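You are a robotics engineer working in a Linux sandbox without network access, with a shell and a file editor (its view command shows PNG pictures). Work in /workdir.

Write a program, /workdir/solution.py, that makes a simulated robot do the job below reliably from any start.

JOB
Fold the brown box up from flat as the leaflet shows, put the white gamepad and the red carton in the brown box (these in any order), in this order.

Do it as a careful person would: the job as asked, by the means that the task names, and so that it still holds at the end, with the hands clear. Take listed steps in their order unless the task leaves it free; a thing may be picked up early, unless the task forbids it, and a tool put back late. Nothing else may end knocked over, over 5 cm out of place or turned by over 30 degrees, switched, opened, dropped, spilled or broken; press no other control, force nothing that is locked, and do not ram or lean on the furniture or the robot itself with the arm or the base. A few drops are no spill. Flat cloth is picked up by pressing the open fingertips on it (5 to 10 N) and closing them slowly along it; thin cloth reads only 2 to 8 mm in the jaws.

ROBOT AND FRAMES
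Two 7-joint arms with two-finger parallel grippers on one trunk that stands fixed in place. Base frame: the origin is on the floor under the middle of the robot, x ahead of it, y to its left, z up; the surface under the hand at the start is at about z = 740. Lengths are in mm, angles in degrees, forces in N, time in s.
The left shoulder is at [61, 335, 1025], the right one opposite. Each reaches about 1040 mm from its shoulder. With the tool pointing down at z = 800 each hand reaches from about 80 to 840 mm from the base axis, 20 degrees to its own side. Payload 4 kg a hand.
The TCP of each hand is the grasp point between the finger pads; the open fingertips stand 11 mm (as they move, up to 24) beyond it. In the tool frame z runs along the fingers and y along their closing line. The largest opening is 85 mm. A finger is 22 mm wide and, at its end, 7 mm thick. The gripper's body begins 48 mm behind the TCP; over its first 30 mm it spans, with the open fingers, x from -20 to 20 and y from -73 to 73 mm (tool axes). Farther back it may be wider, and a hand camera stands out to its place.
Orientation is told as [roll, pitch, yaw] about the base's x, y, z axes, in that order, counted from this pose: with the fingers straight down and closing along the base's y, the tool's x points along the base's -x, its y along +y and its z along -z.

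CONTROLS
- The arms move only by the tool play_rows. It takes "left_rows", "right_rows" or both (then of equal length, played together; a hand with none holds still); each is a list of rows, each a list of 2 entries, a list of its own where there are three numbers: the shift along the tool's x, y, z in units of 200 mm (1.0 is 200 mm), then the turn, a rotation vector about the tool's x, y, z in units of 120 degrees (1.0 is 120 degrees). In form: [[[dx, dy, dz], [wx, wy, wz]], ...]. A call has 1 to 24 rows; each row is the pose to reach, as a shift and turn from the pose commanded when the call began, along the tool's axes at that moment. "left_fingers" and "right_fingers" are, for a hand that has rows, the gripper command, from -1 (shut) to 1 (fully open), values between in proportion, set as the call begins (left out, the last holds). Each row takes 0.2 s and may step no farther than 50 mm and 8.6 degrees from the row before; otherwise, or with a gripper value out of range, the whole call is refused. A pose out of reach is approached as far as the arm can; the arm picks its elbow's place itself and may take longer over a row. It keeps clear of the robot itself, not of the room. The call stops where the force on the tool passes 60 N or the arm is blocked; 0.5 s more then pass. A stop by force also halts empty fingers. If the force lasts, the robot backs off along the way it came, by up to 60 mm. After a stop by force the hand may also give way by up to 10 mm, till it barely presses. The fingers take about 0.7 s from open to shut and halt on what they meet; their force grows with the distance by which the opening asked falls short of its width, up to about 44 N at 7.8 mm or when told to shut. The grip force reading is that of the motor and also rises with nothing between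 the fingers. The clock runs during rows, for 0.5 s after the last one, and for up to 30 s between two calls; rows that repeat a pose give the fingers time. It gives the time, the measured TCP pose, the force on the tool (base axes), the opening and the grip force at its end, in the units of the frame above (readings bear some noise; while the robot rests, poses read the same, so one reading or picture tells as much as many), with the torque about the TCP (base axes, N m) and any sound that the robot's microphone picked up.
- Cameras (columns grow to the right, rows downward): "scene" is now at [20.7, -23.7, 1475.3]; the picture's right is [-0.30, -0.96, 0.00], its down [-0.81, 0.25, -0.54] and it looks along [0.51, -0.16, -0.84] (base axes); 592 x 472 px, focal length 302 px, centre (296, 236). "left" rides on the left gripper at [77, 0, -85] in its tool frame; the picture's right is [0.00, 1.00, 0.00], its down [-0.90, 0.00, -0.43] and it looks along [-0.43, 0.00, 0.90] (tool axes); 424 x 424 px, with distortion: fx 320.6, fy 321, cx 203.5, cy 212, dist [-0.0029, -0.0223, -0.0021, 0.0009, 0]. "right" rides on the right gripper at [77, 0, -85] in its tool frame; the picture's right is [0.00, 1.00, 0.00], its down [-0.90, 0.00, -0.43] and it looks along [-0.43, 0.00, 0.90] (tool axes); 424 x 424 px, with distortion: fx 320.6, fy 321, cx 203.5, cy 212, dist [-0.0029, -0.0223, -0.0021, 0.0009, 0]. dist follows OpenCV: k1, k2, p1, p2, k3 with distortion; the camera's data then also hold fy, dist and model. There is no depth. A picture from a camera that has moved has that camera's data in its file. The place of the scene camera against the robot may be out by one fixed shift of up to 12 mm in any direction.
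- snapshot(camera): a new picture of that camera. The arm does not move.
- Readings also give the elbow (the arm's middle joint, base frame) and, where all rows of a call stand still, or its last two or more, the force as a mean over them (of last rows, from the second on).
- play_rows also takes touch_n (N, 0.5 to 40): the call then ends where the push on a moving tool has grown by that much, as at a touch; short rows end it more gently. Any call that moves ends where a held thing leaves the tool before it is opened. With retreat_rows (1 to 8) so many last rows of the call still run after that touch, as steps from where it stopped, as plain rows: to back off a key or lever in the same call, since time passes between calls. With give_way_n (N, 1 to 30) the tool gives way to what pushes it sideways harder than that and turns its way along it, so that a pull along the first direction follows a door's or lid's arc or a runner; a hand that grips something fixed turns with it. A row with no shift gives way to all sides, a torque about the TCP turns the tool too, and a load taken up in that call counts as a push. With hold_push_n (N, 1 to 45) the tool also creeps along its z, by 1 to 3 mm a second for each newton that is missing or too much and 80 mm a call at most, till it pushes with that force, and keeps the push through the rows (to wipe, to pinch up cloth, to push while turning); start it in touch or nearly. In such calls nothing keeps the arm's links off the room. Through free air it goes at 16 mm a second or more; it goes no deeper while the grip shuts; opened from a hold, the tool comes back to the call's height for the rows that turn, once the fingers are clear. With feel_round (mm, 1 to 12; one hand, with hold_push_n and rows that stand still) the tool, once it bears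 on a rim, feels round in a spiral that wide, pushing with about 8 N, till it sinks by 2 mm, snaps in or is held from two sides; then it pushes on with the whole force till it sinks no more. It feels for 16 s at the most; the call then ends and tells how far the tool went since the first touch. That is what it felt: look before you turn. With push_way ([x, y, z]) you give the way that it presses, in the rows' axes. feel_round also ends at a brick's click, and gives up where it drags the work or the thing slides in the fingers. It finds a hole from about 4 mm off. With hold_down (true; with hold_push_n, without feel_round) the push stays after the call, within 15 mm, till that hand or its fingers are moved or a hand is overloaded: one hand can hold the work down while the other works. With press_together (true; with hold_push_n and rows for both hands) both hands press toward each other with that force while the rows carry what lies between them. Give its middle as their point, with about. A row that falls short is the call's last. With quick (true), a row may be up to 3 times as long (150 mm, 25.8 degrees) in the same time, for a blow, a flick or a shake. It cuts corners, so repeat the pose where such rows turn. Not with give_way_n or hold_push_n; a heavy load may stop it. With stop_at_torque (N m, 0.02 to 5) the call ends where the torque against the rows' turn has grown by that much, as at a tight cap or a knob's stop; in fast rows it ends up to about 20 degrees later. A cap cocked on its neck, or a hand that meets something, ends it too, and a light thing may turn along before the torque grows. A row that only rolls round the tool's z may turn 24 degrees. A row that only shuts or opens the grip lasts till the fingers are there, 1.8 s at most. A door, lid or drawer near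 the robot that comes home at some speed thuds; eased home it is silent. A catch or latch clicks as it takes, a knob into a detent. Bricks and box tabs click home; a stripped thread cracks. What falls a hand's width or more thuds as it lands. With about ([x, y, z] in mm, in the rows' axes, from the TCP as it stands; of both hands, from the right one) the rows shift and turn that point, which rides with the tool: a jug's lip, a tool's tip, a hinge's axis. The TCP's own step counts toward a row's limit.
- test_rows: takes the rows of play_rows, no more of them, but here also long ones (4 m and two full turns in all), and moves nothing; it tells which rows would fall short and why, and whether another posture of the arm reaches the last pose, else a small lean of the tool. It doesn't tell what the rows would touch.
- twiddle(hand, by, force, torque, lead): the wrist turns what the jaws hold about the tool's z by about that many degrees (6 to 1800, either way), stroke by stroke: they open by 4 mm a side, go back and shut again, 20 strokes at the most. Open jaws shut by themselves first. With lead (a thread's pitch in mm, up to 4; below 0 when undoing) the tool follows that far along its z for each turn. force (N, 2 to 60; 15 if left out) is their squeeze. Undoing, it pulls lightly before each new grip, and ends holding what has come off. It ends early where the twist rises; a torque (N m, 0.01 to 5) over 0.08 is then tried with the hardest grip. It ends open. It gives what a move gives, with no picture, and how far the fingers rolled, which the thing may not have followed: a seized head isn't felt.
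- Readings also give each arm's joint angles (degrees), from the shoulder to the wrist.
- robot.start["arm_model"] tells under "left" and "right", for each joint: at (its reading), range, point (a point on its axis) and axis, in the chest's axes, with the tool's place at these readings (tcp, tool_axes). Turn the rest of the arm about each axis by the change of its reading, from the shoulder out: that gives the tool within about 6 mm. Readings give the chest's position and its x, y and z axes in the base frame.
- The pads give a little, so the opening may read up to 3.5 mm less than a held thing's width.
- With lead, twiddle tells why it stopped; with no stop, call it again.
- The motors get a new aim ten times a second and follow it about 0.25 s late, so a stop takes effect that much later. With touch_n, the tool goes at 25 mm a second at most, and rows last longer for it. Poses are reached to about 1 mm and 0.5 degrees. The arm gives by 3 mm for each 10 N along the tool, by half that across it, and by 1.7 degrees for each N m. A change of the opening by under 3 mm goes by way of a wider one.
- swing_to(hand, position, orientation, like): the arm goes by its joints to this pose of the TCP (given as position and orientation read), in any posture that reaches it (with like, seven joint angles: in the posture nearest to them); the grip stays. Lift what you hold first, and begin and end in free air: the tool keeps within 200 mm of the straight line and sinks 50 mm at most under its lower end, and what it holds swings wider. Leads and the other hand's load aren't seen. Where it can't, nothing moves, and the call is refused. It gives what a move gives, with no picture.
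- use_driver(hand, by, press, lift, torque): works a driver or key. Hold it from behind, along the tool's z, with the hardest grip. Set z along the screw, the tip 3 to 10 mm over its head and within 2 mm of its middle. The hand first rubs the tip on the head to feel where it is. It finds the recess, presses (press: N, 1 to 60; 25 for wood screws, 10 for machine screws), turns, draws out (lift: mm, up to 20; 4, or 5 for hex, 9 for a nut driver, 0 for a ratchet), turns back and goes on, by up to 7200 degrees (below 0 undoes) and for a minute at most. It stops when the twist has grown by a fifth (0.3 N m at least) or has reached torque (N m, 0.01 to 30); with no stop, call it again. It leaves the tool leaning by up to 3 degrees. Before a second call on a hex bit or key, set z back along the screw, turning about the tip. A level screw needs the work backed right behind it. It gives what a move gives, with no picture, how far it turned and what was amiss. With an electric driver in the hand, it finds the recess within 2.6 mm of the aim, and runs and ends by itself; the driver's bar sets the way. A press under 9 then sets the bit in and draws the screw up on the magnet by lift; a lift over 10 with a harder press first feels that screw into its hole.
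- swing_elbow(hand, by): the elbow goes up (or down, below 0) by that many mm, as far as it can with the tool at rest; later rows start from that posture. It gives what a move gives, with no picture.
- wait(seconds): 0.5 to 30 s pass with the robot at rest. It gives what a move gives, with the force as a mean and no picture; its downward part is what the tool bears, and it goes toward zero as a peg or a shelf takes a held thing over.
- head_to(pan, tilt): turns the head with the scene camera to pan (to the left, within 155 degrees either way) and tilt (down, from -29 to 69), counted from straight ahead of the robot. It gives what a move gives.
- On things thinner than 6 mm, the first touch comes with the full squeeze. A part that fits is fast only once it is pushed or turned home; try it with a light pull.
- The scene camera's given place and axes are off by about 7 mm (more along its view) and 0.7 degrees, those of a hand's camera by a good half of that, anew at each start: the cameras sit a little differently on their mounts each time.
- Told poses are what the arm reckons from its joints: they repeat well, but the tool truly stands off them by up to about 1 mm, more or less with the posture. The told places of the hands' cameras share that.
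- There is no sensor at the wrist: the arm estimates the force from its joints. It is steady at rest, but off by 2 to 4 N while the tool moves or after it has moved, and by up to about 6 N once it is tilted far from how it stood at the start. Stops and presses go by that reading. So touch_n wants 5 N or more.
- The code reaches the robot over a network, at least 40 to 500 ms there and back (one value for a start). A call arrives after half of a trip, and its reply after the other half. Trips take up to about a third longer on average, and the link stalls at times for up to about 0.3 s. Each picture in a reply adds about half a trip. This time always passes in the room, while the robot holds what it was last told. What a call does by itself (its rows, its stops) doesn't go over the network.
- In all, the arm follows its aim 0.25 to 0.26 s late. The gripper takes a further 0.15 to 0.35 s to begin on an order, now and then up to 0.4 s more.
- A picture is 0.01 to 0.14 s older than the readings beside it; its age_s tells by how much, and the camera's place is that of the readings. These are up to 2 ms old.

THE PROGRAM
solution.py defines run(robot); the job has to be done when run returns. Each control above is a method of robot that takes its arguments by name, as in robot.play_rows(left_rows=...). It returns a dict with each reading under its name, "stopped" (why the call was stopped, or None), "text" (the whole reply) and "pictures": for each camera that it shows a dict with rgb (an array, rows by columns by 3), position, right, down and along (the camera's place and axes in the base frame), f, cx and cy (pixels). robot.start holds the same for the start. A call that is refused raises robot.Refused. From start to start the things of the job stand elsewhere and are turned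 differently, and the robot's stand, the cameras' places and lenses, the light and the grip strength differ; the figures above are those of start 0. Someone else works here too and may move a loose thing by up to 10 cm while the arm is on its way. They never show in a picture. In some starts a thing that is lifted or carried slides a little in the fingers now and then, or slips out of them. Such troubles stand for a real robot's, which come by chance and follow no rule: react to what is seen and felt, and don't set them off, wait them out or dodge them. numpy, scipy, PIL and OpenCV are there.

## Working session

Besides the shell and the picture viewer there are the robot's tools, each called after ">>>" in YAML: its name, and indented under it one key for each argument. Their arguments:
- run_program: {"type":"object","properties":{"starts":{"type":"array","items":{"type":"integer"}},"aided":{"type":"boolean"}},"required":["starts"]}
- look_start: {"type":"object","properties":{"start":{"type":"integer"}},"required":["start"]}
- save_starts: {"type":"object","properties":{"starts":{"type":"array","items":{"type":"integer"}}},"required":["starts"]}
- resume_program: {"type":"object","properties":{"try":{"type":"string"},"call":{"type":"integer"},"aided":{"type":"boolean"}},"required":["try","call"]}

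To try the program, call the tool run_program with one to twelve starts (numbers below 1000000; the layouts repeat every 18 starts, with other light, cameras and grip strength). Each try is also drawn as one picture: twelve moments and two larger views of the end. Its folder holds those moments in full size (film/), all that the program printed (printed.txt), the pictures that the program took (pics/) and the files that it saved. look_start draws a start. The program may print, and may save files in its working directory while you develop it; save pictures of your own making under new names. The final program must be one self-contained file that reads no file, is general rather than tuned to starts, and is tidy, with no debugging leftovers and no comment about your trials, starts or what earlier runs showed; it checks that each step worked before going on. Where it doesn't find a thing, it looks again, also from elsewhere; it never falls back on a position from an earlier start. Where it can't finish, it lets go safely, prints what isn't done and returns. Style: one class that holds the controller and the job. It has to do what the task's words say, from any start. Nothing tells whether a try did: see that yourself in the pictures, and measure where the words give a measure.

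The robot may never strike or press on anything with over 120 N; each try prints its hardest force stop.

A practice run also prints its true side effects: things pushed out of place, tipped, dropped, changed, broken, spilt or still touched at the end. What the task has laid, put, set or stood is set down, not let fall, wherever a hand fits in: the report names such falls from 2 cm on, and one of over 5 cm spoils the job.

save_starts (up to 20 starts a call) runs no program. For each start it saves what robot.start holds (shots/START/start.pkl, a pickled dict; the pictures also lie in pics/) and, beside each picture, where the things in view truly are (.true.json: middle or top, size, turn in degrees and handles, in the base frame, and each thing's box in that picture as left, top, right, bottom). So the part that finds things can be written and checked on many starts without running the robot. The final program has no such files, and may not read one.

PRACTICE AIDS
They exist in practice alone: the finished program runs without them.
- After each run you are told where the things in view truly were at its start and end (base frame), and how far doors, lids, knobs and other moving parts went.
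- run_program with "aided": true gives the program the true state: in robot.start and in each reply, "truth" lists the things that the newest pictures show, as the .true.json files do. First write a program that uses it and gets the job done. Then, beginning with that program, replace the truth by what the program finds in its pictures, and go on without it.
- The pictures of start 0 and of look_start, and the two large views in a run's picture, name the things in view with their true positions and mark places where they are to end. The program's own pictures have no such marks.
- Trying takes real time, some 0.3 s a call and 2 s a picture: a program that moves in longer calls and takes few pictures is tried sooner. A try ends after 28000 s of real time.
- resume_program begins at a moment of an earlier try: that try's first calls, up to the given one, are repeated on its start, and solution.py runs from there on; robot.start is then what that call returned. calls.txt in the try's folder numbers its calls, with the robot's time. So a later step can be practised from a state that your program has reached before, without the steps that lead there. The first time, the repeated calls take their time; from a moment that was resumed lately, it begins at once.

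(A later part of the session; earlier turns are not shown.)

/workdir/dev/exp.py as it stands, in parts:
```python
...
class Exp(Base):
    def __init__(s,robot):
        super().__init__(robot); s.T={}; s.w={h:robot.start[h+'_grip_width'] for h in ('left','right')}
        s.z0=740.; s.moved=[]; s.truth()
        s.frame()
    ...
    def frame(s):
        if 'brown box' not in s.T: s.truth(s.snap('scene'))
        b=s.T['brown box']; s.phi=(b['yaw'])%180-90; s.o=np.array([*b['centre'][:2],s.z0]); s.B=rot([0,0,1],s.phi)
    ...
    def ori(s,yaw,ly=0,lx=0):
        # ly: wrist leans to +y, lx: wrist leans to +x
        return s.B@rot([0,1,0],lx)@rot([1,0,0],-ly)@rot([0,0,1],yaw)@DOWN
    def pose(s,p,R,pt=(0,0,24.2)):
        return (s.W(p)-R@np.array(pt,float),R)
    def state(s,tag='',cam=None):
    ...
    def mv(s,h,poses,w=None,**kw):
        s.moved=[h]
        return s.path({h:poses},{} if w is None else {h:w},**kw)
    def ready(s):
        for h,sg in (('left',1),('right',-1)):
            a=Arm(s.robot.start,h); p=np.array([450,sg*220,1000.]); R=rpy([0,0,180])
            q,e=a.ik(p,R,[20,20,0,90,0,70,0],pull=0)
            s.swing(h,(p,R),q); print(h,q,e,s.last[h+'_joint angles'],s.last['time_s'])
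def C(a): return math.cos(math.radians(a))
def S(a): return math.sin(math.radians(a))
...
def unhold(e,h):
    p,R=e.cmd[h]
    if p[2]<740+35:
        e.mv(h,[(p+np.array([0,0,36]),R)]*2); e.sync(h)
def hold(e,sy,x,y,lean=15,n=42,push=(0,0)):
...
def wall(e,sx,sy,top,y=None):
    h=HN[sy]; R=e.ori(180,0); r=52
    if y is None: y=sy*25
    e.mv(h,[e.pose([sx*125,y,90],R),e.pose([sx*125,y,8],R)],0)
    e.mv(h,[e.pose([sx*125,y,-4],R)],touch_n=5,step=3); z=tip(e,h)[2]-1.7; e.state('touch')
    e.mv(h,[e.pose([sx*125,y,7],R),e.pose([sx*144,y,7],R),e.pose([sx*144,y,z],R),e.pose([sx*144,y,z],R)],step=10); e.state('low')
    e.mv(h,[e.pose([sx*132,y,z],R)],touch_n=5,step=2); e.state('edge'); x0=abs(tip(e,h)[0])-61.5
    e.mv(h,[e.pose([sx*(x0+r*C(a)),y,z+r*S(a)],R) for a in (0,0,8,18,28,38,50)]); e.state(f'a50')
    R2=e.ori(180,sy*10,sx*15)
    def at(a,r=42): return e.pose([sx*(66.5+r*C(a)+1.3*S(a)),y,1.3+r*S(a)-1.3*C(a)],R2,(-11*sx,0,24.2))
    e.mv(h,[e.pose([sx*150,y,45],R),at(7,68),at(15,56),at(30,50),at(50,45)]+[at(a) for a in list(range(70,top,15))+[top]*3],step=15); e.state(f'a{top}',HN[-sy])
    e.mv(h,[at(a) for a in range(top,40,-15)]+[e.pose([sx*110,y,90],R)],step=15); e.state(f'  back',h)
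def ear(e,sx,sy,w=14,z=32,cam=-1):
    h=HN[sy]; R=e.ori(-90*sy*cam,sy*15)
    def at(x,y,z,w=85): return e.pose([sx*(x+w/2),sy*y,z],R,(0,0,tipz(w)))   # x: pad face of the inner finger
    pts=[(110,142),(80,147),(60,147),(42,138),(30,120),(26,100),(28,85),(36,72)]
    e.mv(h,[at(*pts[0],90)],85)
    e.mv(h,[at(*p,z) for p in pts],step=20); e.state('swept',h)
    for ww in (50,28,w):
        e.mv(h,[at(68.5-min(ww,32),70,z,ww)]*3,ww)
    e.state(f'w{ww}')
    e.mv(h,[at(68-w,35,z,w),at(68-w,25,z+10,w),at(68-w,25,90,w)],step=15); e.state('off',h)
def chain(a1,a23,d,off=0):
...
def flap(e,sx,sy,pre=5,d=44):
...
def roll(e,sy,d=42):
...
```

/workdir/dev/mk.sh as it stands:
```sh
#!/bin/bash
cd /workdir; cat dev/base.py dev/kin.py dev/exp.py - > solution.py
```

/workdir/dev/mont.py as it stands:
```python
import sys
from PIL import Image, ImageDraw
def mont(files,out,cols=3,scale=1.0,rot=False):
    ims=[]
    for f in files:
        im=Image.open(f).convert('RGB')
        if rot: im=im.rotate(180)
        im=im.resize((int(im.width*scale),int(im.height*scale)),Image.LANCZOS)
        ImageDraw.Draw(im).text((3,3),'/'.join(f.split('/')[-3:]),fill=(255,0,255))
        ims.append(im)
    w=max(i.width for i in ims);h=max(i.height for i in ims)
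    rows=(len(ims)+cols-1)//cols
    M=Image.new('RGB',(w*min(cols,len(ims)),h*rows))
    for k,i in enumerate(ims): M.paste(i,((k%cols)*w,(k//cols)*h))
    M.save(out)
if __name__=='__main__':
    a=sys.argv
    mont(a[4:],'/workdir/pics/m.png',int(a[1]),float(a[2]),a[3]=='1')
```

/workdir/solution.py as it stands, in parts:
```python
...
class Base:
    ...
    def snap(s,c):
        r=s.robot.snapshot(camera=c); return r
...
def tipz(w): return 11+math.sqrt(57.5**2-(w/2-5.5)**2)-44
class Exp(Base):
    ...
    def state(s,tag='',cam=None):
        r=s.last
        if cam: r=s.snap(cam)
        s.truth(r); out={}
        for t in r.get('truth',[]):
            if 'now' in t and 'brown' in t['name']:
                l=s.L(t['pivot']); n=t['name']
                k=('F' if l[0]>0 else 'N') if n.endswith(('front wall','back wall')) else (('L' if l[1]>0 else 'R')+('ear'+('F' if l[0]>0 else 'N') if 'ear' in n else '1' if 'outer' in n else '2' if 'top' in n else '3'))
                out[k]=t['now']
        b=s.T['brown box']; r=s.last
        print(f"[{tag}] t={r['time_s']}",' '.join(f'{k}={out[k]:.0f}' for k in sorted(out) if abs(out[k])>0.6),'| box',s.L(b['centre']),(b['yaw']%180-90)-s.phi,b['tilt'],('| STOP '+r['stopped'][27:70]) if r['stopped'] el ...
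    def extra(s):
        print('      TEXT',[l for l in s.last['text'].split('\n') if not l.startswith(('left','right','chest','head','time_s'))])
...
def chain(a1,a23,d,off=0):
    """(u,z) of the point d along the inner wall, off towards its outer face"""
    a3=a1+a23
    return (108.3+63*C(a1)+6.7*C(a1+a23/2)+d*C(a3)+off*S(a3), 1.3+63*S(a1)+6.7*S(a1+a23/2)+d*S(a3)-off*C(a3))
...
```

```bash
cd /workdir; python3 - <<'E'
s=open('dev/exp.py').read()
s=s.replace("def at(a,r=42): return","def at(a,r=50): return").replace("at(30,50),at(50,45)]","at(30,52),at(50,50)]")
s=s.replace("e.mv(h,[at(68-w,35,z,w),at(68-w,25,z+10,w),at(68-w,25,90,w)],step=15); e.state('off',h)","e.mv(h,[at(68-w,70,z,w),at(68-w,70,90,w)],w+12); e.state('off',h)")
open('dev/exp.py','w').write(s)
E
dev/mk.sh <<'E'
def run(robot):
    e=Exp(robot); e.ready()
    R=e.ori(180,0)
    hold(e,1,-35,45,push=(-5,0)); e.frame()
    wall(e,1,-1,172)
    e.mv('right',[e.pose([110,-150,110],R),e.pose([-125,-150,110],R)])
    hold(e,1,35,45,push=(5,0)); e.frame()
    wall(e,-1,-1,172)
    e.mv('right',[e.pose([-110,-150,100],R)])
    hold(e,1,42,55,20); e.frame()
    ear(e,1,-1)
    hold(e,1,-44,55,20); e.frame()
    ear(e,-1,-1)
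    e.mv('right',[e.pose([0,-150,110],e.cmd['right'][1])])
    hold(e,1,0,20,25,push=(-8,0)); e.frame()
    flap(e,1,-1); e.frame()
    roll(e,-1)
E
```

```text
(no output)
```

>>> run_program:
  starts: [2]
  aided: true

```text
start 2: the program ran to its end; ended at 191 s after 91 calls; force stops 2, the hardest at 62 N; side effects: return box is still touched; picture: runs/019_start2/film.png
truly, at the start (base frame, mm): brown box middle [434.0, -15.0, 741.0], turned -87.0 degrees; white gamepad middle [491.0, -409.0, 752.0], turned -12.0 degrees; brown box inside top [438.0, -14.0, 743.0], turned -87.0 degrees; red carton middle [642.0, -335.0, 755.0], turned -66.0 degrees; brown box right inner wall middle [445.0, -224.0, 741.0], turned to 0.0 degrees (shut 90.0, open 0.0); brown box back wall middle [532.0, -10.0, 741.0], turned to 0.0 degrees (shut 90.0, open 0.0); brown box left outer wall middle [427.0, 125.0, 741.0], turned to 0.0 degrees (shut 90.0, open 0.0); brown box left back ear middle [524.0, 125.0, 741.0], turned to 0.0 degrees (shut 90.0, open 0.0); brown box right wall top middle [443.0, -189.0, 741.0], turned to 0.0 degrees (shut 90.0, open 0.0); brown box left wall top middle [425.0, 160.0, 741.0], turned to 0.0 degrees (shut 90.0, open 0.0); brown box front wall middle [336.0, -20.0, 741.0], turned to 0.0 degrees (shut 90.0, open 0.0); brown box left front ear middle [331.0, 115.0, 741.0], turned to 0.0 degrees (shut 90.0, open 0.0); brown box left inner wall middle [424.0, 194.0, 741.0], turned to 0.0 degrees (shut 90.0, open 0.0); brown box right outer wall middle [441.0, -154.0, 741.0], turned to 0.0 degrees (shut 90.0, open 0.0); brown box right front ear middle [344.0, -154.0, 741.0], turned to 0.0 degrees (shut 90.0, open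 0.0); brown box right back ear middle [538.0, -144.0, 741.0], turned to 0.0 degrees (shut 90.0, open 0.0)
truly, at the end (base frame, mm): brown box middle [440.0, 49.0, 741.0], turned -76.0 degrees; white gamepad middle [491.0, -409.0, 752.0], turned -12.0 degrees; brown box inside top [444.0, 50.0, 743.0], turned -76.0 degrees; red carton middle [642.0, -335.0, 755.0], turned -66.0 degrees; brown box front wall middle [372.0, 33.0, 773.0], turned to 82.4 degrees (shut 90.0, open 0.0); brown box back wall middle [508.0, 66.0, 773.0], turned to 83.7 degrees (shut 90.0, open 0.0); brown box right back ear middle [504.0, -45.0, 775.0], turned to 86.5 degrees (shut 90.0, open 0.0); brown box right front ear middle [418.0, -90.0, 774.0], turned to 32.4 degrees (shut 90.0, open 0.0); brown box right outer wall middle [473.0, -87.0, 742.0], turned to 0.3 degrees (shut 90.0, open 0.0); brown box right wall top middle [481.0, -121.0, 742.0], turned to 0.4 degrees (shut 90.0, open 0.0); brown box left outer wall middle [408.0, 185.0, 742.0], turned to 0.1 degrees (shut 90.0, open 0.0); brown box left front ear middle [324.0, 153.0, 769.0], turned to -38.3 degrees (shut 90.0, open 0.0); brown box right inner wall middle [489.0, -154.0, 742.0], turned to -1.0 degrees (shut 90.0, open 0.0); brown box left back ear middle [495.0, 195.0, 770.0], turned to -35.0 degrees (shut 90.0, open 0.0); brown box left wall top middle [399.0, 219.0, 742.0], turned to -0.1 degrees (shut 90.0, open 0.0); brown box left inner wall middle [391.0, 253.0, 742.0], turned to -0.1 degrees (shut 90.0, open 0.0)
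truly, parts that move: brown box right inner wall turns from 90 (shut) to 0 (open) degrees: 0 at the start, -1.1 to 0 on the way, -1 at the end; brown box back wall turns from 90 (shut) to 0 (open) degrees: 0 at the start, 0 to 157.9 on the way, 83.7 at the end; brown box left outer wall turns from 90 (shut) to 0 (open) degrees: 0 at the start, 0 to 0.5 on the way, 0.1 at the end; brown box left back ear turns from 90 (shut) to 0 (open) degrees: 0 at the start, -63.9 to 0.1 on the way, -35 at the end; brown box right wall top turns from 90 (shut) to 0 (open) degrees: 0 at the start, 0 to 1.2 on the way, 0.4 at the end; brown box left wall top turns from 90 (shut) to 0 (open) degrees: 0 at the start, -0.4 to 0 on the way, -0.1 at the end; brown box front wall turns from 90 (shut) to 0 (open) degrees: 0 at the start, 0 to 160.9 on the way, 82.4 at the end; brown box left front ear turns from 90 (shut) to 0 (open) degrees: 0 at the start, -76.6 to 0.1 on the way, -38.3 at the end
 N=82 R3=-1 RearF=90 RearN=32 | box [0. 0. 1.] 0.0 0   r tip[  0.3 -91.5  78.1] err0.7 F[-1.5  0.1  1.1] w50.3
[90] t=164.2 F=83 LearF=-35 LearN=-38 N=82 R3=-1 RearF=90 RearN=32 | box [0. 0. 1.] 0.0 0   r tip[  0.6 -84.3  62.2] err0.9 F[-0.4 -0.5  0.3] w48.5
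      TEXT ['stops so far: 1, the hardest at 60 N']
[105] t=166.7 F=83 LearF=-35 LearN=-38 N=82 R3=-1 RearF=90 RearN=32 | box [0. 0. 1.] 0.0 0   r tip[  1.3 -86.2  55.2] err2.8 F[-0.9 -1.5  3.5] w48.5
      TEXT ['stops so far: 1, the hardest at 60 N']
[120] t=169.8 F=83 LearF=-35 LearN=-38 N=82 R3=-1 RearF=90 RearN=32 | box [0. 0. 1.] 0.0 0   r tip[  3.6 -87.5  56.6] err12.9 F[-3.2 -5.6 22. ] w47.6
      TEXT ['stops so far: 1, the hardest at 60 N']
[135] t=172.3 F=83 LearF=-35 LearN=-38 N=82 R3=-1 RearF=90 RearN=32 | box [0. 0. 1.] 0.0 0   r tip[  5.2 -88.   58.8] err23.2 F[-8.7 -3.8 37.3] w42.0
      TEXT ['stops so far: 1, the hardest at 60 N']
[150] t=174.6 F=83 LearF=-35 LearN=-38 N=82 R3=-1 RearF=90 RearN=32 | box [0. 0. 1.] 0.0 0   r tip[  6.2 -87.4  60.5] err31.9 F[-9.8 -0.2 49.6] w35.2
      TEXT ['stops so far: 1, the hardest at 60 N']
[162] t=177.1 F=83 LearF=-35 LearN=-38 N=82 R3=-1 RearF=90 RearN=32 | box [ 1.  -0.2  1. ] 1.0 0 | STOP d): the force on the tool passed its limit   r tip[  7.4 -86.   63. ] err0.0 F[-0.2 -0.9  1.9] w24.5
      TEXT ['stops so far: 2, the hardest at 62 N', 'stopped in row 3 (right hand): the force on the tool passed its limit at 62 N (the readings are from after the stop) (hand on the other arm); the commanded pose is now the measured one']
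[172] t=181.3 F=92 LearF=-35 LearN=-38 N=82 R3=-1 RearF=91 RearN=32 | box [2.4 1.5 1. ] 2.0 0   r tip[   4.4 -106.9   36.6] err14.3 F[-3.1 -8.8 24.8] w20.7
      TEXT ['stops so far: 2, the hardest at 62 N']
[178] t=183.6 F=92 LearF=-35 LearN=-38 N=82 R3=-1 RearF=91 RearN=32 | box [2.4 1.5 1. ] 2.0 0   r tip[   4.4 -106.8   36.2] err14.2 F[-5.1 -7.4 25.7] w21.2
      TEXT ['stops so far: 2, the hardest at 62 N']
[shut] t=185.8 F=92 LearF=-35 LearN=-38 N=82 R3=-1 RearF=91 RearN=32 | box [2.4 1.5 1. ] 2.0 0   r tip[   4.5 -106.7   36.2] err14.5 F[-5.6 -8.3 27.5] w21.2
      TEXT ['stops so far: 2, the hardest at 62 N']
[open] t=188.1 F=84 LearF=-35 LearN=-38 N=82 R3=-1 RearF=86 RearN=32 | box [2.6 2.5 1. ] 2.0 0   r tip[   4.3 -110.5   28.5] err10.1 F[ -1.1 -14.5  12.7] w29.9
[out] t=189.8 F=84 LearF=-35 LearN=-38 N=82 R3=-1 RearF=86 RearN=32 | box [2.2 0.6 1. ] 2.0 0   r tip[   0.3 -103.1  121.8] err1.6 F[0.2 0.4 0. ] w29.6
```

```bash
cd /workdir; cut -c1-220 runs/019_start2/printed.txt | sed -n 3,32p | grep -v -e touch -e low
```

```text
[hold] t=23.0  | box [0. 0. 1.] 0.0 0   l tip[-34.8  44.4   2.3] err0.0 F[-6.5  0.6 42.6] w0.0
[edge] t=32.2  | box [0. 0. 1.] 0.0 0 | STOP d): the force on the tool changed by as muc  r tip[140.7 -24.8   2. ] err0.0 F[-0.2 -1.1 -0.6] w0.0
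[a50] t=34.6 F=44 | box [-1.   0.1  1. ] -1.0 0   r tip[121.2 -26.6  45.2] err9.2 F[11.5  1.1  3.5] w0.0
[a172] t=39.7 F=158 LearF=-64 RearF=-64 | box [-1.   0.1  1. ] -1.0 0   r tip[ 34.6 -25.1  22.7] err17.4 F[ 3.5 -3.7 28.6] w0.0
[  back] t=44.7 F=83 LearF=-35 RearF=-35 | box [-1.   0.1  1. ] -1.0 0   r tip[110.5 -24.9  88.5] err1.6 F[-0.6 -0.6  1. ] w0.0
[hold] t=56.0 F=83 LearF=-35 RearF=-35 | box [0.1 1.  1. ] -1.0 0   l tip[35.4 44.7  2.2] err0.0 F[ 0.9  0.9 41.8] w0.0
[edge] t=64.7 F=83 LearF=-35 RearF=-35 | box [0. 0. 1.] 0.0 0 | STOP d): the force on the tool changed by as muc  r tip[-140.3  -25.5    1.5] err0.0 F[-0.4  1.1 -1.1] w0.0
[a50] t=67.1 F=83 LearF=-35 N=40 RearF=-35 | box [ 2.  -0.1  1. ] 1.0 0   r tip[-122.8  -28.3   41.4] err10.5 F[-17.8  -3.1   6.4] w0.0
[a172] t=72.4 F=83 LearF=-35 LearN=-77 N=161 RearF=-35 RearN=-77 | box [ 2.  -0.1  1. ] 1.0 0   r tip[-28.6 -23.7  15.2] err8.6 F[-7.  -0.6 19.2] w0.0
[  back] t=76.8 F=83 LearF=-35 LearN=-38 N=86 RearF=-35 RearN=-38 | box [ 2.  -0.1  1. ] 1.0 0   r tip[-110.   -25.    88.9] err1.1 F[-0.  -0.4 -0.2] w0.0
[hold] t=86.1 F=83 LearF=-35 LearN=-38 N=86 RearF=-35 RearN=-38 | box [-1.9  2.1  1. ] 2.0 0   l tip[42.5 54.9  2.6] err0.0 F[-3.4  1.2 41.7] w0.0
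[swept] t=93.3 F=83 LearF=-35 LearN=-38 N=86 RearF=142 RearN=-38 | box [0. 0. 1.] 0.0 0   r tip[ 78.  -72.1  30.8] err1.3 F[-2.4 -2.1 -0.1] w85.2
[w14] t=98.9 F=89 LearF=-35 LearN=-38 N=86 RearF=167 RearN=-38 | box [0. 0. 1.] 0.0 0   r tip[ 61.6 -70.   31. ] err1.1 F[-0.3 -0.1 -0.1] w13.3
[off] t=101.6 F=84 LearF=-35 LearN=-38 N=86 RearF=91 RearN=-38 | box [0. 0. 1.] 0.0 0   r tip[ 61.9 -70.3  88.7] err2.0 F[-1.1 -0.   0.3] w26.0
[hold] t=109.8 F=84 LearF=-35 LearN=-38 N=86 RearF=91 RearN=-38 | box [-0.9  2.1  1. ] 0.0 0   l tip[-43.8  54.7   2.5] err0.0 F[-3.3 -0.5 42.9] w0.0
[swept] t=115.7 F=83 LearF=-35 LearN=-38 N=94 R2=1 RearF=91 RearN=29 | box [ 5.9 12.6  1. ] 3.0 0 | STOP d): the force on the tool passed its limit   r tip[ -71.9 -143.3   40.3] err0.0 F[-0.3  0.2  0. ] w86.0
[w14] t=122.5 F=83 LearF=-35 LearN=-38 N=86 R2=1 RearF=90 RearN=33 | box [11.1 58.4  1. ] 9.0 0   r tip[-64.  -69.2  31.2] err2.5 F[2.  0.6 0.2] w14.5
[off] t=124.5 F=83 LearF=-35 LearN=-38 N=86 R2=1 RearF=90 RearN=33 | box [11.1 58.4  1. ] 9.0 0   r tip[-62.7 -69.8  89.8] err1.7 F[-0.2  0.5 -1. ] w26.4
[hold] t=134.6 F=83 LearF=-35 LearN=-38 N=86 R2=1 RearF=90 RearN=32 | box [10.  57.4  1. ] 9.0 0   l tip[ 1.  19.8  2.6] err0.0 F[-7.  -0.  41.7] w0.0
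[edge] t=145.1 F=83 LearF=-35 LearN=-38 N=86 RearF=90 RearN=32 | box [0. 0. 1.] 0.0 0 | STOP d): the force on the tool changed by as muc  r tip[  72.  -222.4    1.4] err0.0 F[ 0.4  1.3 -0.4] w0.0
[up] t=148.9 F=83 LearF=-35 LearN=-38 N=82 R3=-1 RearF=90 RearN=32 | box [ 1.  -0.2  1. ] -1.0 0   r tip[ 67.8 -63.1  80.8] err1.2 F[-0.3  0.1 -0.2] w0.0
[back] t=151.3 F=83 LearF=-35 LearN=-38 N=82 R3=-1 RearF=90 RearN=32 | box [ 1.  -0.2  1. ] -1.0 0   r tip[  67.4 -163.2   93.5] err1.3 F[-2.5  1.  -0.4] w0.0
[free] t=152.6 F=83 LearF=-35 LearN=-38 N=82 R3=-1 RearF=90 RearN=32 | box [ 1.  -0.2  1. ] -1.0 0   r tip[  87.3 -163.2  134. ] err0.7 F[-0.9  1.3  0.7] w0.0
[behind] t=155.4 F=83 LearF=-35 LearN=-38 N=82 R3=-1 RearF=90 RearN=32 | box [0. 0. 1.] 0.0 0   r tip[  -0.6 -263.4   50.8] err0.9 F[-2.5  0.5 -0.1] w50.3
```

```bash
cd /workdir; sed -n 64,74p runs/017_start2/calls.txt; dev/mk.sh <<'E'
def run(robot):
    e=Exp(robot); h='right'; sy=-1
    def inner(u,z,lean,w):
        R=e.ori(180,sy*lean); s=np.sign(R[:,1]@e.B[:,1])*sy
        return e.pose([0,sy*u,z],R,(0,-s*(w/2),tipz(w)))
    w=23
    e.mv(h,[inner(240,60,22,w)],w)
    e.mv(h,[inner(*chain(a1,a23,dd,off),22,w) for a1,a23,dd,off in ((40,0,20,9),(60,0,18,9),(80,3,18,8),(90,20,18,8),(90,45,16,6))],step=10); e.state('45')
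    for u,z,lean in ((93,76,22),(90,70,22),(90,64,22),(90,58,22),(90,52,22),(90,46,20),(89,40,16),(89,33,10),(88,25,0)):
        e.mv(h,[inner(u,z,lean,w)],step=4); e.state(f'z{z}')
        if z in(58,40): e.snap(h)
    for ww in (16,12,5):
        e.mv(h,[inner(110-max(ww,10),25,0,max(ww,10))]*3,ww); e.state(f'w{ww}'); e.extra()
    e.mv(h,[e.cmd[h]],30); e.state('open')
    p,R=e.cmd[h]
    e.mv(h,[(p+[0,0,100],R)]); e.state('out',h)
E
python3 - <<'E'
s=open('/workdir/solution.py').read()
s=s.replace("if abs(out[k])>0.6)","if abs(out[k])>0.6 and k[0]!='L')")
open('/workdir/solution.py','w').write(s)
E
```

```text
64 150.5 s snapshot
65 152.8 s play_rows
66 154.9 s play_rows
67 155.3 s snapshot
68 158.0 s play_rows
69 163.8 s play_rows
70 164.4 s snapshot
71 166.7 s play_rows
72 167.2 s snapshot
73 169.3 s play_rows
74 169.8 s snapshot
```

>>> resume_program:
  try: "017_start2"
  call: 68
  aided: true

```text
start 2: the program ran to its end; ended at 189 s after 19 calls; force stops 0; side effects: return box is still touched; picture: runs/020_start2/film.png
truly, at the start (base frame, mm): brown box middle [434.0, -15.0, 741.0], turned -87.0 degrees; white gamepad middle [491.0, -409.0, 752.0], turned -12.0 degrees; brown box inside top [438.0, -14.0, 743.0], turned -87.0 degrees; red carton middle [642.0, -335.0, 755.0], turned -66.0 degrees; brown box right inner wall middle [445.0, -224.0, 741.0], turned to 0.0 degrees (shut 90.0, open 0.0); brown box back wall middle [532.0, -10.0, 741.0], turned to 0.0 degrees (shut 90.0, open 0.0); brown box left outer wall middle [427.0, 125.0, 741.0], turned to 0.0 degrees (shut 90.0, open 0.0); brown box left back ear middle [524.0, 125.0, 741.0], turned to 0.0 degrees (shut 90.0, open 0.0); brown box right wall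 top middle [443.0, -189.0, 741.0], turned to 0.0 degrees (shut 90.0, open 0.0); brown box left wall top middle [425.0, 160.0, 741.0], turned to 0.0 degrees (shut 90.0, open 0.0); brown box front wall middle [336.0, -20.0, 741.0], turned to 0.0 degrees (shut 90.0, open 0.0); brown box left front ear middle [331.0, 115.0, 741.0], turned to 0.0 degrees (shut 90.0, open 0.0); brown box left inner wall middle [424.0, 194.0, 741.0], turned to 0.0 degrees (shut 90.0, open 0.0); brown box right outer wall middle [441.0, -154.0, 741.0], turned to 0.0 degrees (shut 90.0, open 0.0); brown box right front ear middle [344.0, -154.0, 741.0], turned to 0.0 degrees (shut 90.0, open 0.0); brown box right back ear middle [538.0, -144.0, 741.0], turned to 0.0 degrees (shut 90.0, open 0.0)
truly, at the end (base frame, mm): brown box middle [438.0, -7.0, 741.0], turned -82.0 degrees; white gamepad middle [491.0, -409.0, 752.0], turned -12.0 degrees; brown box inside top [441.0, -6.0, 743.0], turned -82.0 degrees; red carton middle [642.0, -335.0, 755.0], turned -66.0 degrees; brown box front wall middle [366.0, -17.0, 773.0], turned to 80.3 degrees (shut 90.0, open 0.0); brown box right inner wall middle [455.0, -125.0, 812.0], turned to 69.9 degrees (shut 90.0, open 0.0); brown box back wall middle [509.0, 3.0, 773.0], turned to 78.7 degrees (shut 90.0, open 0.0); brown box right wall top middle [459.0, -153.0, 795.0], turned to 31.6 degrees (shut 90.0, open 0.0); brown box left outer wall middle [417.0, 131.0, 742.0], turned to 0.1 degrees (shut 90.0, open 0.0); brown box right front ear middle [411.0, -118.0, 776.0], turned to 87.9 degrees (shut 90.0, open 0.0); brown box right back ear middle [495.0, -106.0, 777.0], turned to 87.7 degrees (shut 90.0, open 0.0); brown box right outer wall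 middle [456.0, -133.0, 767.0], turned to 52.4 degrees (shut 90.0, open 0.0); brown box left front ear middle [339.0, 113.0, 770.0], turned to -17.1 degrees (shut 90.0, open 0.0); brown box left back ear middle [494.0, 137.0, 770.0], turned to -9.2 degrees (shut 90.0, open 0.0); brown box left wall top middle [412.0, 166.0, 742.0], turned to -0.0 degrees (shut 90.0, open 0.0); brown box left inner wall middle [407.0, 200.0, 742.0], turned to -0.0 degrees (shut 90.0, open 0.0)
truly, parts that move: brown box right inner wall turns from 90 (shut) to 0 (open) degrees: 0 at the start, -0.2 to 121.6 on the way, 69.9 at the end; brown box back wall turns from 90 (shut) to 0 (open) degrees: 0 at the start, 0 to 145.5 on the way, 78.7 at the end; brown box left outer wall turns from 90 (shut) to 0 (open) degrees: 0 at the start, 0 to 0.2 on the way, 0.1 at the end; brown box left back ear turns from 90 (shut) to 0 (open) degrees: 0 at the start, -23.5 to 0.1 on the way, -9.2 at the end; brown box right wall top turns from 90 (shut) to 0 (open) degrees: 0 at the start, -0.7 to 62.2 on the way, 31.6 at the end; brown box left wall top turns from 90 (shut) to 0 (open) degrees: 0 at the start, 0 to 0 on the way, -0 at the end; brown box front wall turns from 90 (shut) to 0 (open) degrees: 0 at the start, 0 to 148.7 on the way, 80.3 at the end; brown box left front ear turns from 90 (shut) to 0 (open) degrees: 0 at the start, -32.8 to 0.1 on the way, -17.1 at the end
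earN=105 | box [0. 0. 1.] 0.0 0   r tip[   1.2 -109.6   83.1] err1.7 F[-1.4 -3.6  2.9] w23.1
[z76] t=166.1 F=78 N=80 R1=94 R2=31 R3=14 RearF=107 RearN=112 | box [0. 0. 1.] 0.0 0   r tip[   1.9 -104.2   74.6] err3.4 F[-1.2 -3.2  4.4] w23.1
[z70] t=167.4 F=78 N=80 R1=94 R2=48 R3=14 RearF=107 RearN=112 | box [0. 0. 1.] 0.0 0   r tip[   2.1 -100.4   69.5] err4.1 F[-0.9  0.5  4.6] w23.6
[z64] t=168.8 F=78 N=80 R1=93 R2=62 R3=16 RearF=102 RearN=105 | box [0. 0. 1.] 0.0 0   r tip[  2.  -99.3  64.7] err5.3 F[-1.2  0.9  9.7] w23.6
[z58] t=170.2 F=78 N=80 R1=93 R2=60 R3=31 RearF=102 RearN=104 | box [0. 0. 1.] 0.0 0   r tip[  2.2 -99.3  62.4] err8.8 F[-2.3 -0.2 16.9] w24.0
[z52] t=172.2 F=79 N=80 R1=92 R2=54 R3=49 RearF=100 RearN=103 | box [0. 0. 1.] 0.0 0   r tip[   2.4 -100.2   60.2] err12.5 F[-6.5 -2.6 26. ] w24.5
[z46] t=173.6 F=79 N=80 R1=92 R2=48 R3=66 RearF=98 RearN=100 | box [0. 0. 1.] 0.0 0   r tip[  2.9 -99.8  58.4] err16.2 F[-5.3 -2.4 30.4] w24.8
[z40] t=176.0 F=80 N=80 R1=89 R2=46 R3=101 RearF=89 RearN=89 | box [0. 0. 1.] 0.0 0   r tip[  1.8 -99.   39.3] err3.0 F[-1.1  2.8  3.7] w27.2
[z33] t=178.1 F=81 N=81 R1=89 R2=45 R3=107 RearF=89 RearN=89 | box [0. 0. 1.] 0.0 0 | STOP d): the held thing left the tool; the comma  r tip[  0.9 -97.8  35.8] err0.0 F[0.2 3.2 0.7] w24.0
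[z25] t=179.6 F=81 N=81 R1=89 R2=47 R3=111 RearF=90 RearN=90 | box [0. 0. 1.] 0.0 0   r tip[  1.3 -98.7  28.3] err3.4 F[-0.7  4.4  7.2] w24.0
[w16] t=181.7 F=82 N=82 R1=90 R2=54 R3=114 RearF=90 RearN=90 | box [0. 0. 1.] 0.0 0   r tip[   1.4 -101.5   26.5] err2.0 F[0.8 5.5 0.5] w17.2
      TEXT ['hardest press of base, trunk or arm so far: 35 N']
[w12] t=183.0 F=82 N=82 R1=90 R2=52 R3=122 RearF=90 RearN=90 | box [0. 0. 1.] 0.0 0 | STOP d): the held thing left the tool; the comma  r tip[   0.5 -103.    24. ] err0.0 F[-1.   3.2 -2.1] w12.8
      TEXT ['hardest press of base, trunk or arm so far: 35 N', 'stopped in row 2 (right hand): the held thing left the tool; the commanded pose is now the measured one']
[w5] t=184.5 F=83 N=83 R1=90 R2=58 R3=122 RearF=90 RearN=90 | box [0. 0. 1.] 0.0 0   r tip[   0.3 -105.    24. ] err1.0 F[0.8 4.6 0.5] w9.2
      TEXT ['hardest press of base, trunk or arm so far: 35 N']
[open] t=186.7 F=83 N=83 R1=90 R2=51 R3=112 RearF=90 RearN=90 | box [0. 0. 1.] 0.0 0   r tip[  -0.5 -104.8   25.2] err0.9 F[-2.   1.   0.3] w30.4
[out] t=188.3 F=79 N=80 R1=52 R2=32 R3=70 RearF=88 RearN=88 | box [0. 0. 1.] 0.0 0   r tip[   0.  -106.2  127.4] err2.0 F[ 0.2  0.6 -0.8] w29.9
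```

View /workdir/runs/020_start2/film.png

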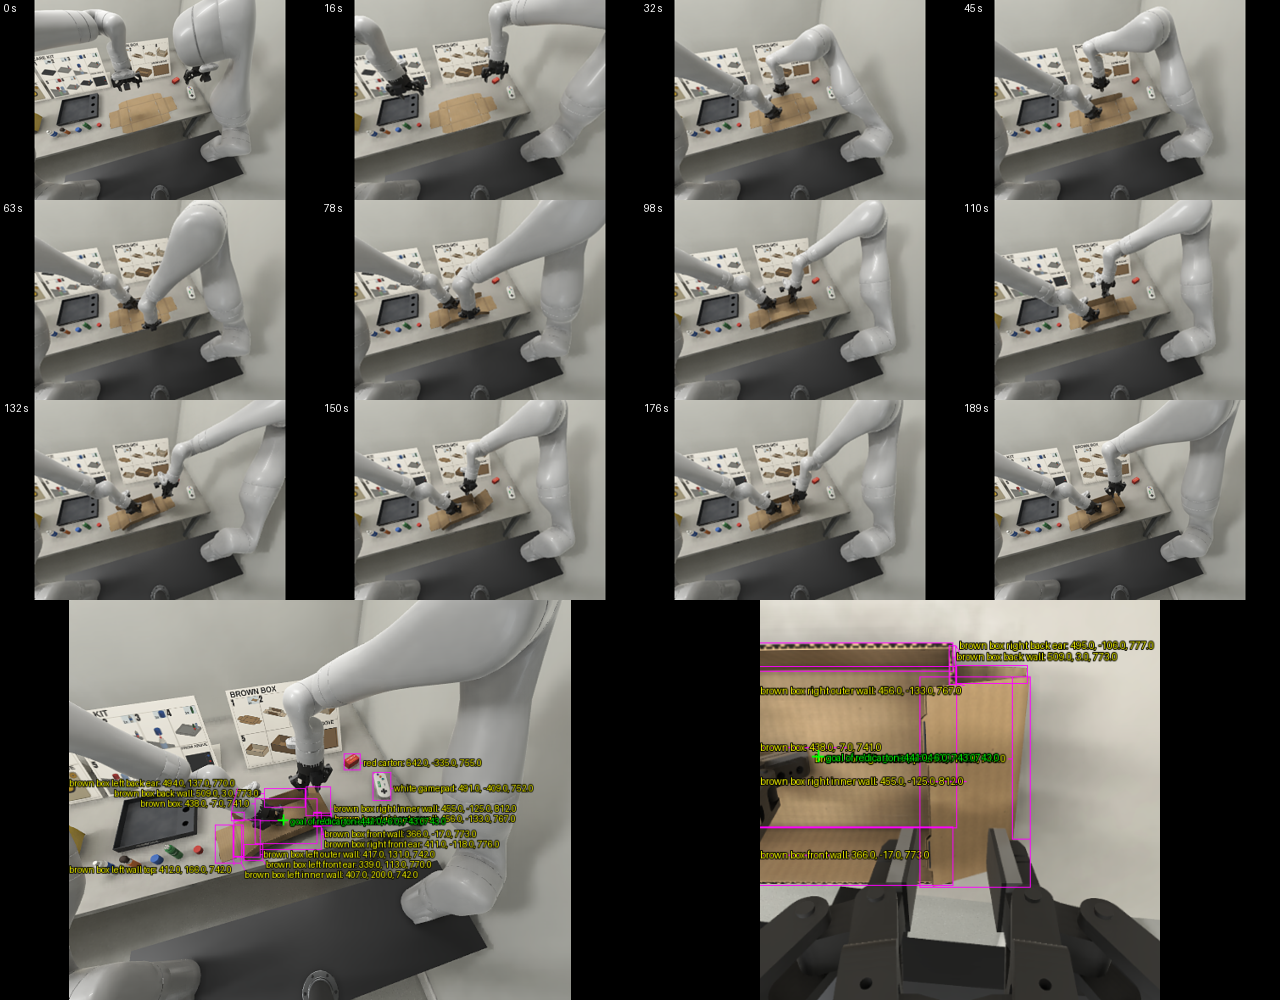

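```bash
cd /workdir; python3 dev/mont.py 3 1.0 1 $(ls runs/020_start2/pics/*right.png | head -n 2) $(ls runs/019_start2/pics/*right.png | tail -n 7 | head -n 1)
```

```text
(no output)
```

View /workdir/pics/m.png

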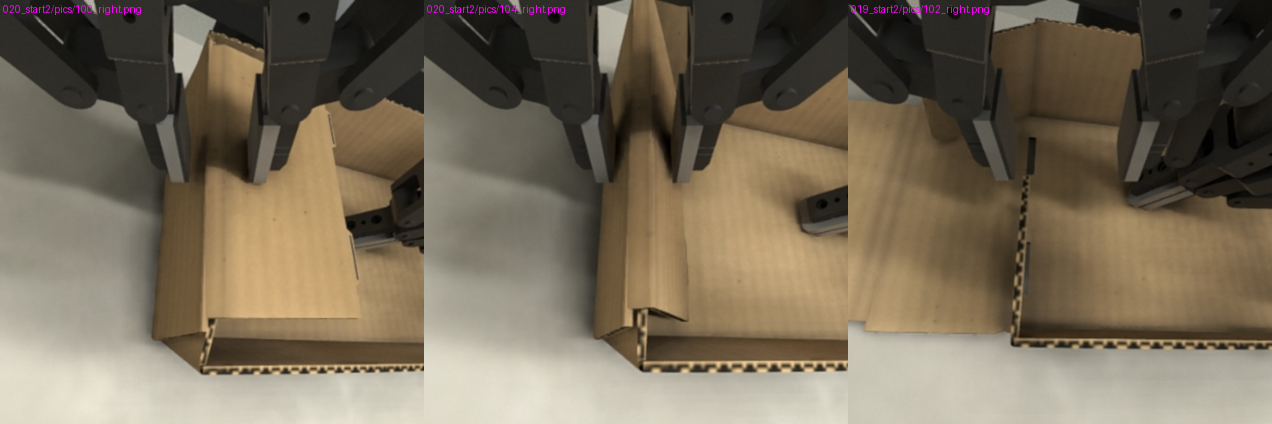

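```bash
cd /workdir; sed -i "s/if abs(out\[k\])>0.6)/if abs(out[k])>0.6 and k[0] not in s.skip)/; s/s.z0=740.;/s.z0=740.; s.skip='';/" dev/exp.py; dev/mk.sh <<'E'
def run(robot):
    e=Exp(robot); e.skip='L'; h='right'; w=14
    def at(x,z,lean): return e.pose([x,-104,z],e.ori(180,-3,lean),(0,0,tipz(w)))
    e.mv(h,[e.cmd[h]],17)
    for k in range(3):
        if not e.mv(h,[at(44,28,15)],step=10): break
    e.mv(h,[e.cmd[h]],w); e.state('aside'); print(e.last['right_elbow'])
    g='left'; unhold(e,g); R=e.ori(180,35,-12)
    e.mv(g,[e.pose([-20,0,90],R),e.pose([-25,-100,82],R)]); e.state('over')
    for z in (75,70,66,62,58,54,50):
        e.mv(g,[e.pose([-25,-100-(75-z)*0.3,z],R)],step=3); e.state(f'z{z}'); e.extra()
    e.snap(g)
    e.mv(h,[e.cmd[h]]*3,5); e.state('shut',h); e.extra()
    e.mv(g,[e.pose([-25,-100,90],R),e.pose([-20,0,120],R)])
    e.mv(h,[e.cmd[h]],30); e.state('open')
    p,R=e.cmd[h]
    e.mv(h,[(p+[0,0,100],R)]); e.state('out',h)
E
```

```text
(no output)
```

>>> resume_program:
  try: "017_start2"
  call: 85
  aided: true

```text
start 2: the program ran to its end; ended at 214 s after 19 calls; force stops 0; side effects: return box back is still touched; return box right side is still touched; return box right inner is still touched; picture: runs/021_start2/film.png
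truly, at the start (base frame, mm): brown box middle [434.0, -15.0, 741.0], turned -87.0 degrees; white gamepad middle [491.0, -409.0, 752.0], turned -12.0 degrees; brown box inside top [438.0, -14.0, 743.0], turned -87.0 degrees; red carton middle [642.0, -335.0, 755.0], turned -66.0 degrees; brown box right inner wall middle [445.0, -224.0, 741.0], turned to 0.0 degrees (shut 90.0, open 0.0); brown box back wall middle [532.0, -10.0, 741.0], turned to 0.0 degrees (shut 90.0, open 0.0); brown box left outer wall middle [427.0, 125.0, 741.0], turned to 0.0 degrees (shut 90.0, open 0.0); brown box left back ear middle [524.0, 125.0, 741.0], turned to 0.0 degrees (shut 90.0, open 0.0); brown box right wall top middle [443.0, -189.0, 741.0], turned to 0.0 degrees (shut 90.0, open 0.0); brown box left wall top middle [425.0, 160.0, 741.0], turned to 0.0 degrees (shut 90.0, open 0.0); brown box front wall middle [336.0, -20.0, 741.0], turned to 0.0 degrees (shut 90.0, open 0.0); brown box left front ear middle [331.0, 115.0, 741.0], turned to 0.0 degrees (shut 90.0, open 0.0); brown box left inner wall middle [424.0, 194.0, 741.0], turned to 0.0 degrees (shut 90.0, open 0.0); brown box right outer wall middle [441.0, -154.0, 741.0], turned to 0.0 degrees (shut 90.0, open 0.0); brown box right front ear middle [344.0, -154.0, 741.0], turned to 0.0 degrees (shut 90.0, open 0.0); brown box right back ear middle [538.0, -144.0, 741.0], turned to 0.0 degrees (shut 90.0, open 0.0)
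truly, at the end (base frame, mm): brown box middle [458.0, -21.0, 803.0], turned -86.0 degrees; white gamepad middle [491.0, -409.0, 752.0], turned -12.0 degrees; brown box inside top [461.0, -20.0, 805.0], turned -86.0 degrees; red carton middle [642.0, -335.0, 755.0], turned -66.0 degrees; brown box right back ear middle [493.0, -113.0, 867.0], turned to 89.2 degrees (shut 90.0, open 0.0); brown box right wall top middle [444.0, -116.0, 885.0], turned to 44.2 degrees (shut 90.0, open 0.0); brown box right inner wall middle [450.0, -100.0, 860.0], turned to 102.1 degrees (shut 90.0, open 0.0); brown box right outer wall middle [455.0, -123.0, 854.0], turned to 88.1 degrees (shut 90.0, open 0.0); brown box front wall middle [381.0, -24.0, 811.0], turned to 82.6 degrees (shut 90.0, open 0.0); brown box back wall middle [515.0, -7.0, 853.0], turned to 82.5 degrees (shut 90.0, open 0.0); brown box left front ear middle [365.0, 105.0, 780.0], turned to -17.1 degrees (shut 90.0, open 0.0); brown box left outer wall middle [448.0, 116.0, 776.0], turned to 1.2 degrees (shut 90.0, open 0.0); brown box left wall top middle [446.0, 151.0, 770.0], turned to 0.3 degrees (shut 90.0, open 0.0); brown box left inner wall middle [443.0, 184.0, 765.0], turned to 0.3 degrees (shut 90.0, open 0.0); red tube cap middle [405.0, 291.0, 750.0], turned 90.0 degrees; card box leaflet middle [820.0, -112.0, 873.0], turned -90.0 degrees
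truly, parts that move: brown box right inner wall turns from 90 (shut) to 0 (open) degrees: 0 at the start, 0 to 121.5 on the way, 102.1 at the end; brown box back wall turns from 90 (shut) to 0 (open) degrees: 0 at the start, 0 to 83 on the way, 82.5 at the end; brown box left outer wall turns from 90 (shut) to 0 (open) degrees: 0 at the start, -0.2 to 1.2 on the way, 1.2 at the end; brown box left back ear turns from 90 (shut) to 0 (open) degrees: 0 at the start, -9.2 to 0 on the way, -9.2 at the end; brown box right wall top turns from 90 (shut) to 0 (open) degrees: 0 at the start, 0 to 59.6 on the way, 44.2 at the end; brown box left wall top turns from 90 (shut) to 0 (open) degrees: 0 at the start, 0 to 0.3 on the way, 0.3 at the end; brown box front wall turns from 90 (shut) to 0 (open) degrees: 0 at the start, 0 to 83 on the way, 82.6 at the end; brown box left front ear turns from 90 (shut) to 0 (open) degrees: 0 at the start, -17.1 to 0 on the way, -17.1 at the end
[aside] t=190.2 F=83 N=83 R1=90 R2=51 R3=121 RearF=90 | box [0. 0. 1.] 0.0 0   r tip[  44.2 -102.7   28.1] err1.2 F[-1.8  2.4 -0.9] w14.5
[369.0, -221.9, 1289.9]
[over] t=193.8 F=83 N=83 R1=90 R2=51 R3=120 RearF=90 | box [ 1.8 -1.3  1. ] 0.0 0   l tip[ -25.9 -100.2   82.8] err1.2 F[ 0.3  1.4 -1.2] w0.0
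[z75] t=195.4 F=83 N=83 R1=90 R2=51 R3=120 RearF=90 | box [ 1.8 -1.3  2. ] 0.0 0   l tip[ -25.3 -100.2   75.2] err0.4 F[ 0.7 -0.4  0.9] w0.0
      TEXT []
[z70] t=196.8 F=83 N=83 R1=90 R2=51 R3=120 RearF=90 | box [ 1.8 -1.3  2. ] 0.0 0   l tip[ -25.6 -101.6   70.3] err0.6 F[ 1.2 -0.4  1.3] w0.0
      TEXT []
[z66] t=198.2 F=83 N=83 R1=90 R2=51 R3=120 RearF=90 | box [ 0.7 -2.1  2. ] 0.0 0   l tip[ -25.5 -102.1   68.5] err2.6 F[0.4 0.8 4.1] w0.0
      TEXT []
[z62] t=199.6 F=83 N=83 R1=90 R2=54 R3=118 RearF=90 | box [ 0.7 -2.1  4. ] 0.0 2   l tip[ -25.4 -103.8   67.9] err5.7 F[ 0.1  2.8 10.3] w0.0
      TEXT []
[z58] t=201.1 F=83 N=83 R1=90 R2=56 R3=118 RearF=90 | box [-11.   -6.5   2. ] 7.0 0   l tip[ -25.8 -104.3   58.1] err1.2 F[1.  1.  1.2] w0.0
      TEXT []
[z54] t=202.4 F=83 N=83 R1=90 R2=56 R3=119 RearF=90 | box [-13.1  -7.2   1. ] 8.0 0   l tip[ -25.3 -105.5   54.6] err1.1 F[0.8 1.2 1.7] w0.0
      TEXT []
[z50] t=203.8 F=83 N=83 R1=90 R2=56 R3=119 RearF=90 | box [-14.4  -9.1   2. ] 9.0 0   l tip[ -25.5 -106.8   50.7] err1.2 F[0.1 3.1 1.7] w0.0
      TEXT []
[shut] t=207.0 F=83 N=83 R1=90 R2=59 R3=120 RearF=90 | box [-3.5 -3.5  9. ] 3.0 4   r tip[  45.1 -107.6   27.9] err3.7 F[ 0.5 -6.  -1.6] w10.4
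      TEXT []
[open] t=212.0 F=83 N=83 R1=88 R2=47 R3=105 RearF=89 | box [ 3.  -7.5  2. ] -2.0 0   r tip[  45.  -103.8   28.9] err0.7 F[0.6 0.1 1.3] w30.4
[out] t=213.5 F=82 N=83 R1=88 R2=44 R3=102 RearF=89 | box [ 18.8 -16.8  63. ] -4.0 21   r tip[  44.7 -103.9  129.6] err1.0 F[-0.6  0.5 -1.6] w30.4
```

```bash
cd /workdir; sed -n 1,16p runs/017_start2/calls.txt | tr '\n' ';'; dev/mk.sh <<'E'
def run(robot):
    e=Exp(robot); e.skip='L'; h='right'; sx=1; sy=-1; y=-25
    R2=e.ori(180,sy*10,sx*15)
    def at(a,r=48): return e.pose([sx*(66.5+r*C(a)+1.3*S(a)),y,1.3+r*S(a)-1.3*C(a)],R2,(-11*sx,0,24.2))
    e.mv(h,[e.pose([sx*150,y,45],e.cmd[h][1]),at(7,68),at(15,56),at(30,50),at(50)],step=15)
    def cyc(top,wait,back=40):
        e.mv(h,[at(a) for a in list(range(70,top,15))+[top]*2],step=15)
        if wait: e.last=robot.wait(seconds=wait)
        e.state(f'a{top} {wait}s')
        e.mv(h,[at(a) for a in range(top,back,-15)],step=15); e.state(f'  back',h)
    cyc(135,0); cyc(135,0); cyc(135,20); cyc(135,0)
    e.last=robot.wait(seconds=20); e.state('later',h)
    cyc(150,0); cyc(150,20); cyc(162,0); cyc(162,20)
E
```

```text
1 8.5 s swing_to;2 15.8 s swing_to;3 19.1 s play_rows;4 21.1 s play_rows;5 23.0 s play_rows;6 26.2 s play_rows;7 28.1 s play_rows;8 30.2 s play_rows;9 32.2 s play_rows;10 34.6 s play_rows;11 39.7 s play_rows;12 40.2 s snapshot;13 44.3 s play_rows;14 44.9 s snapshot;15 48.8 s play_rows;16 50.3 s play_rows;
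```

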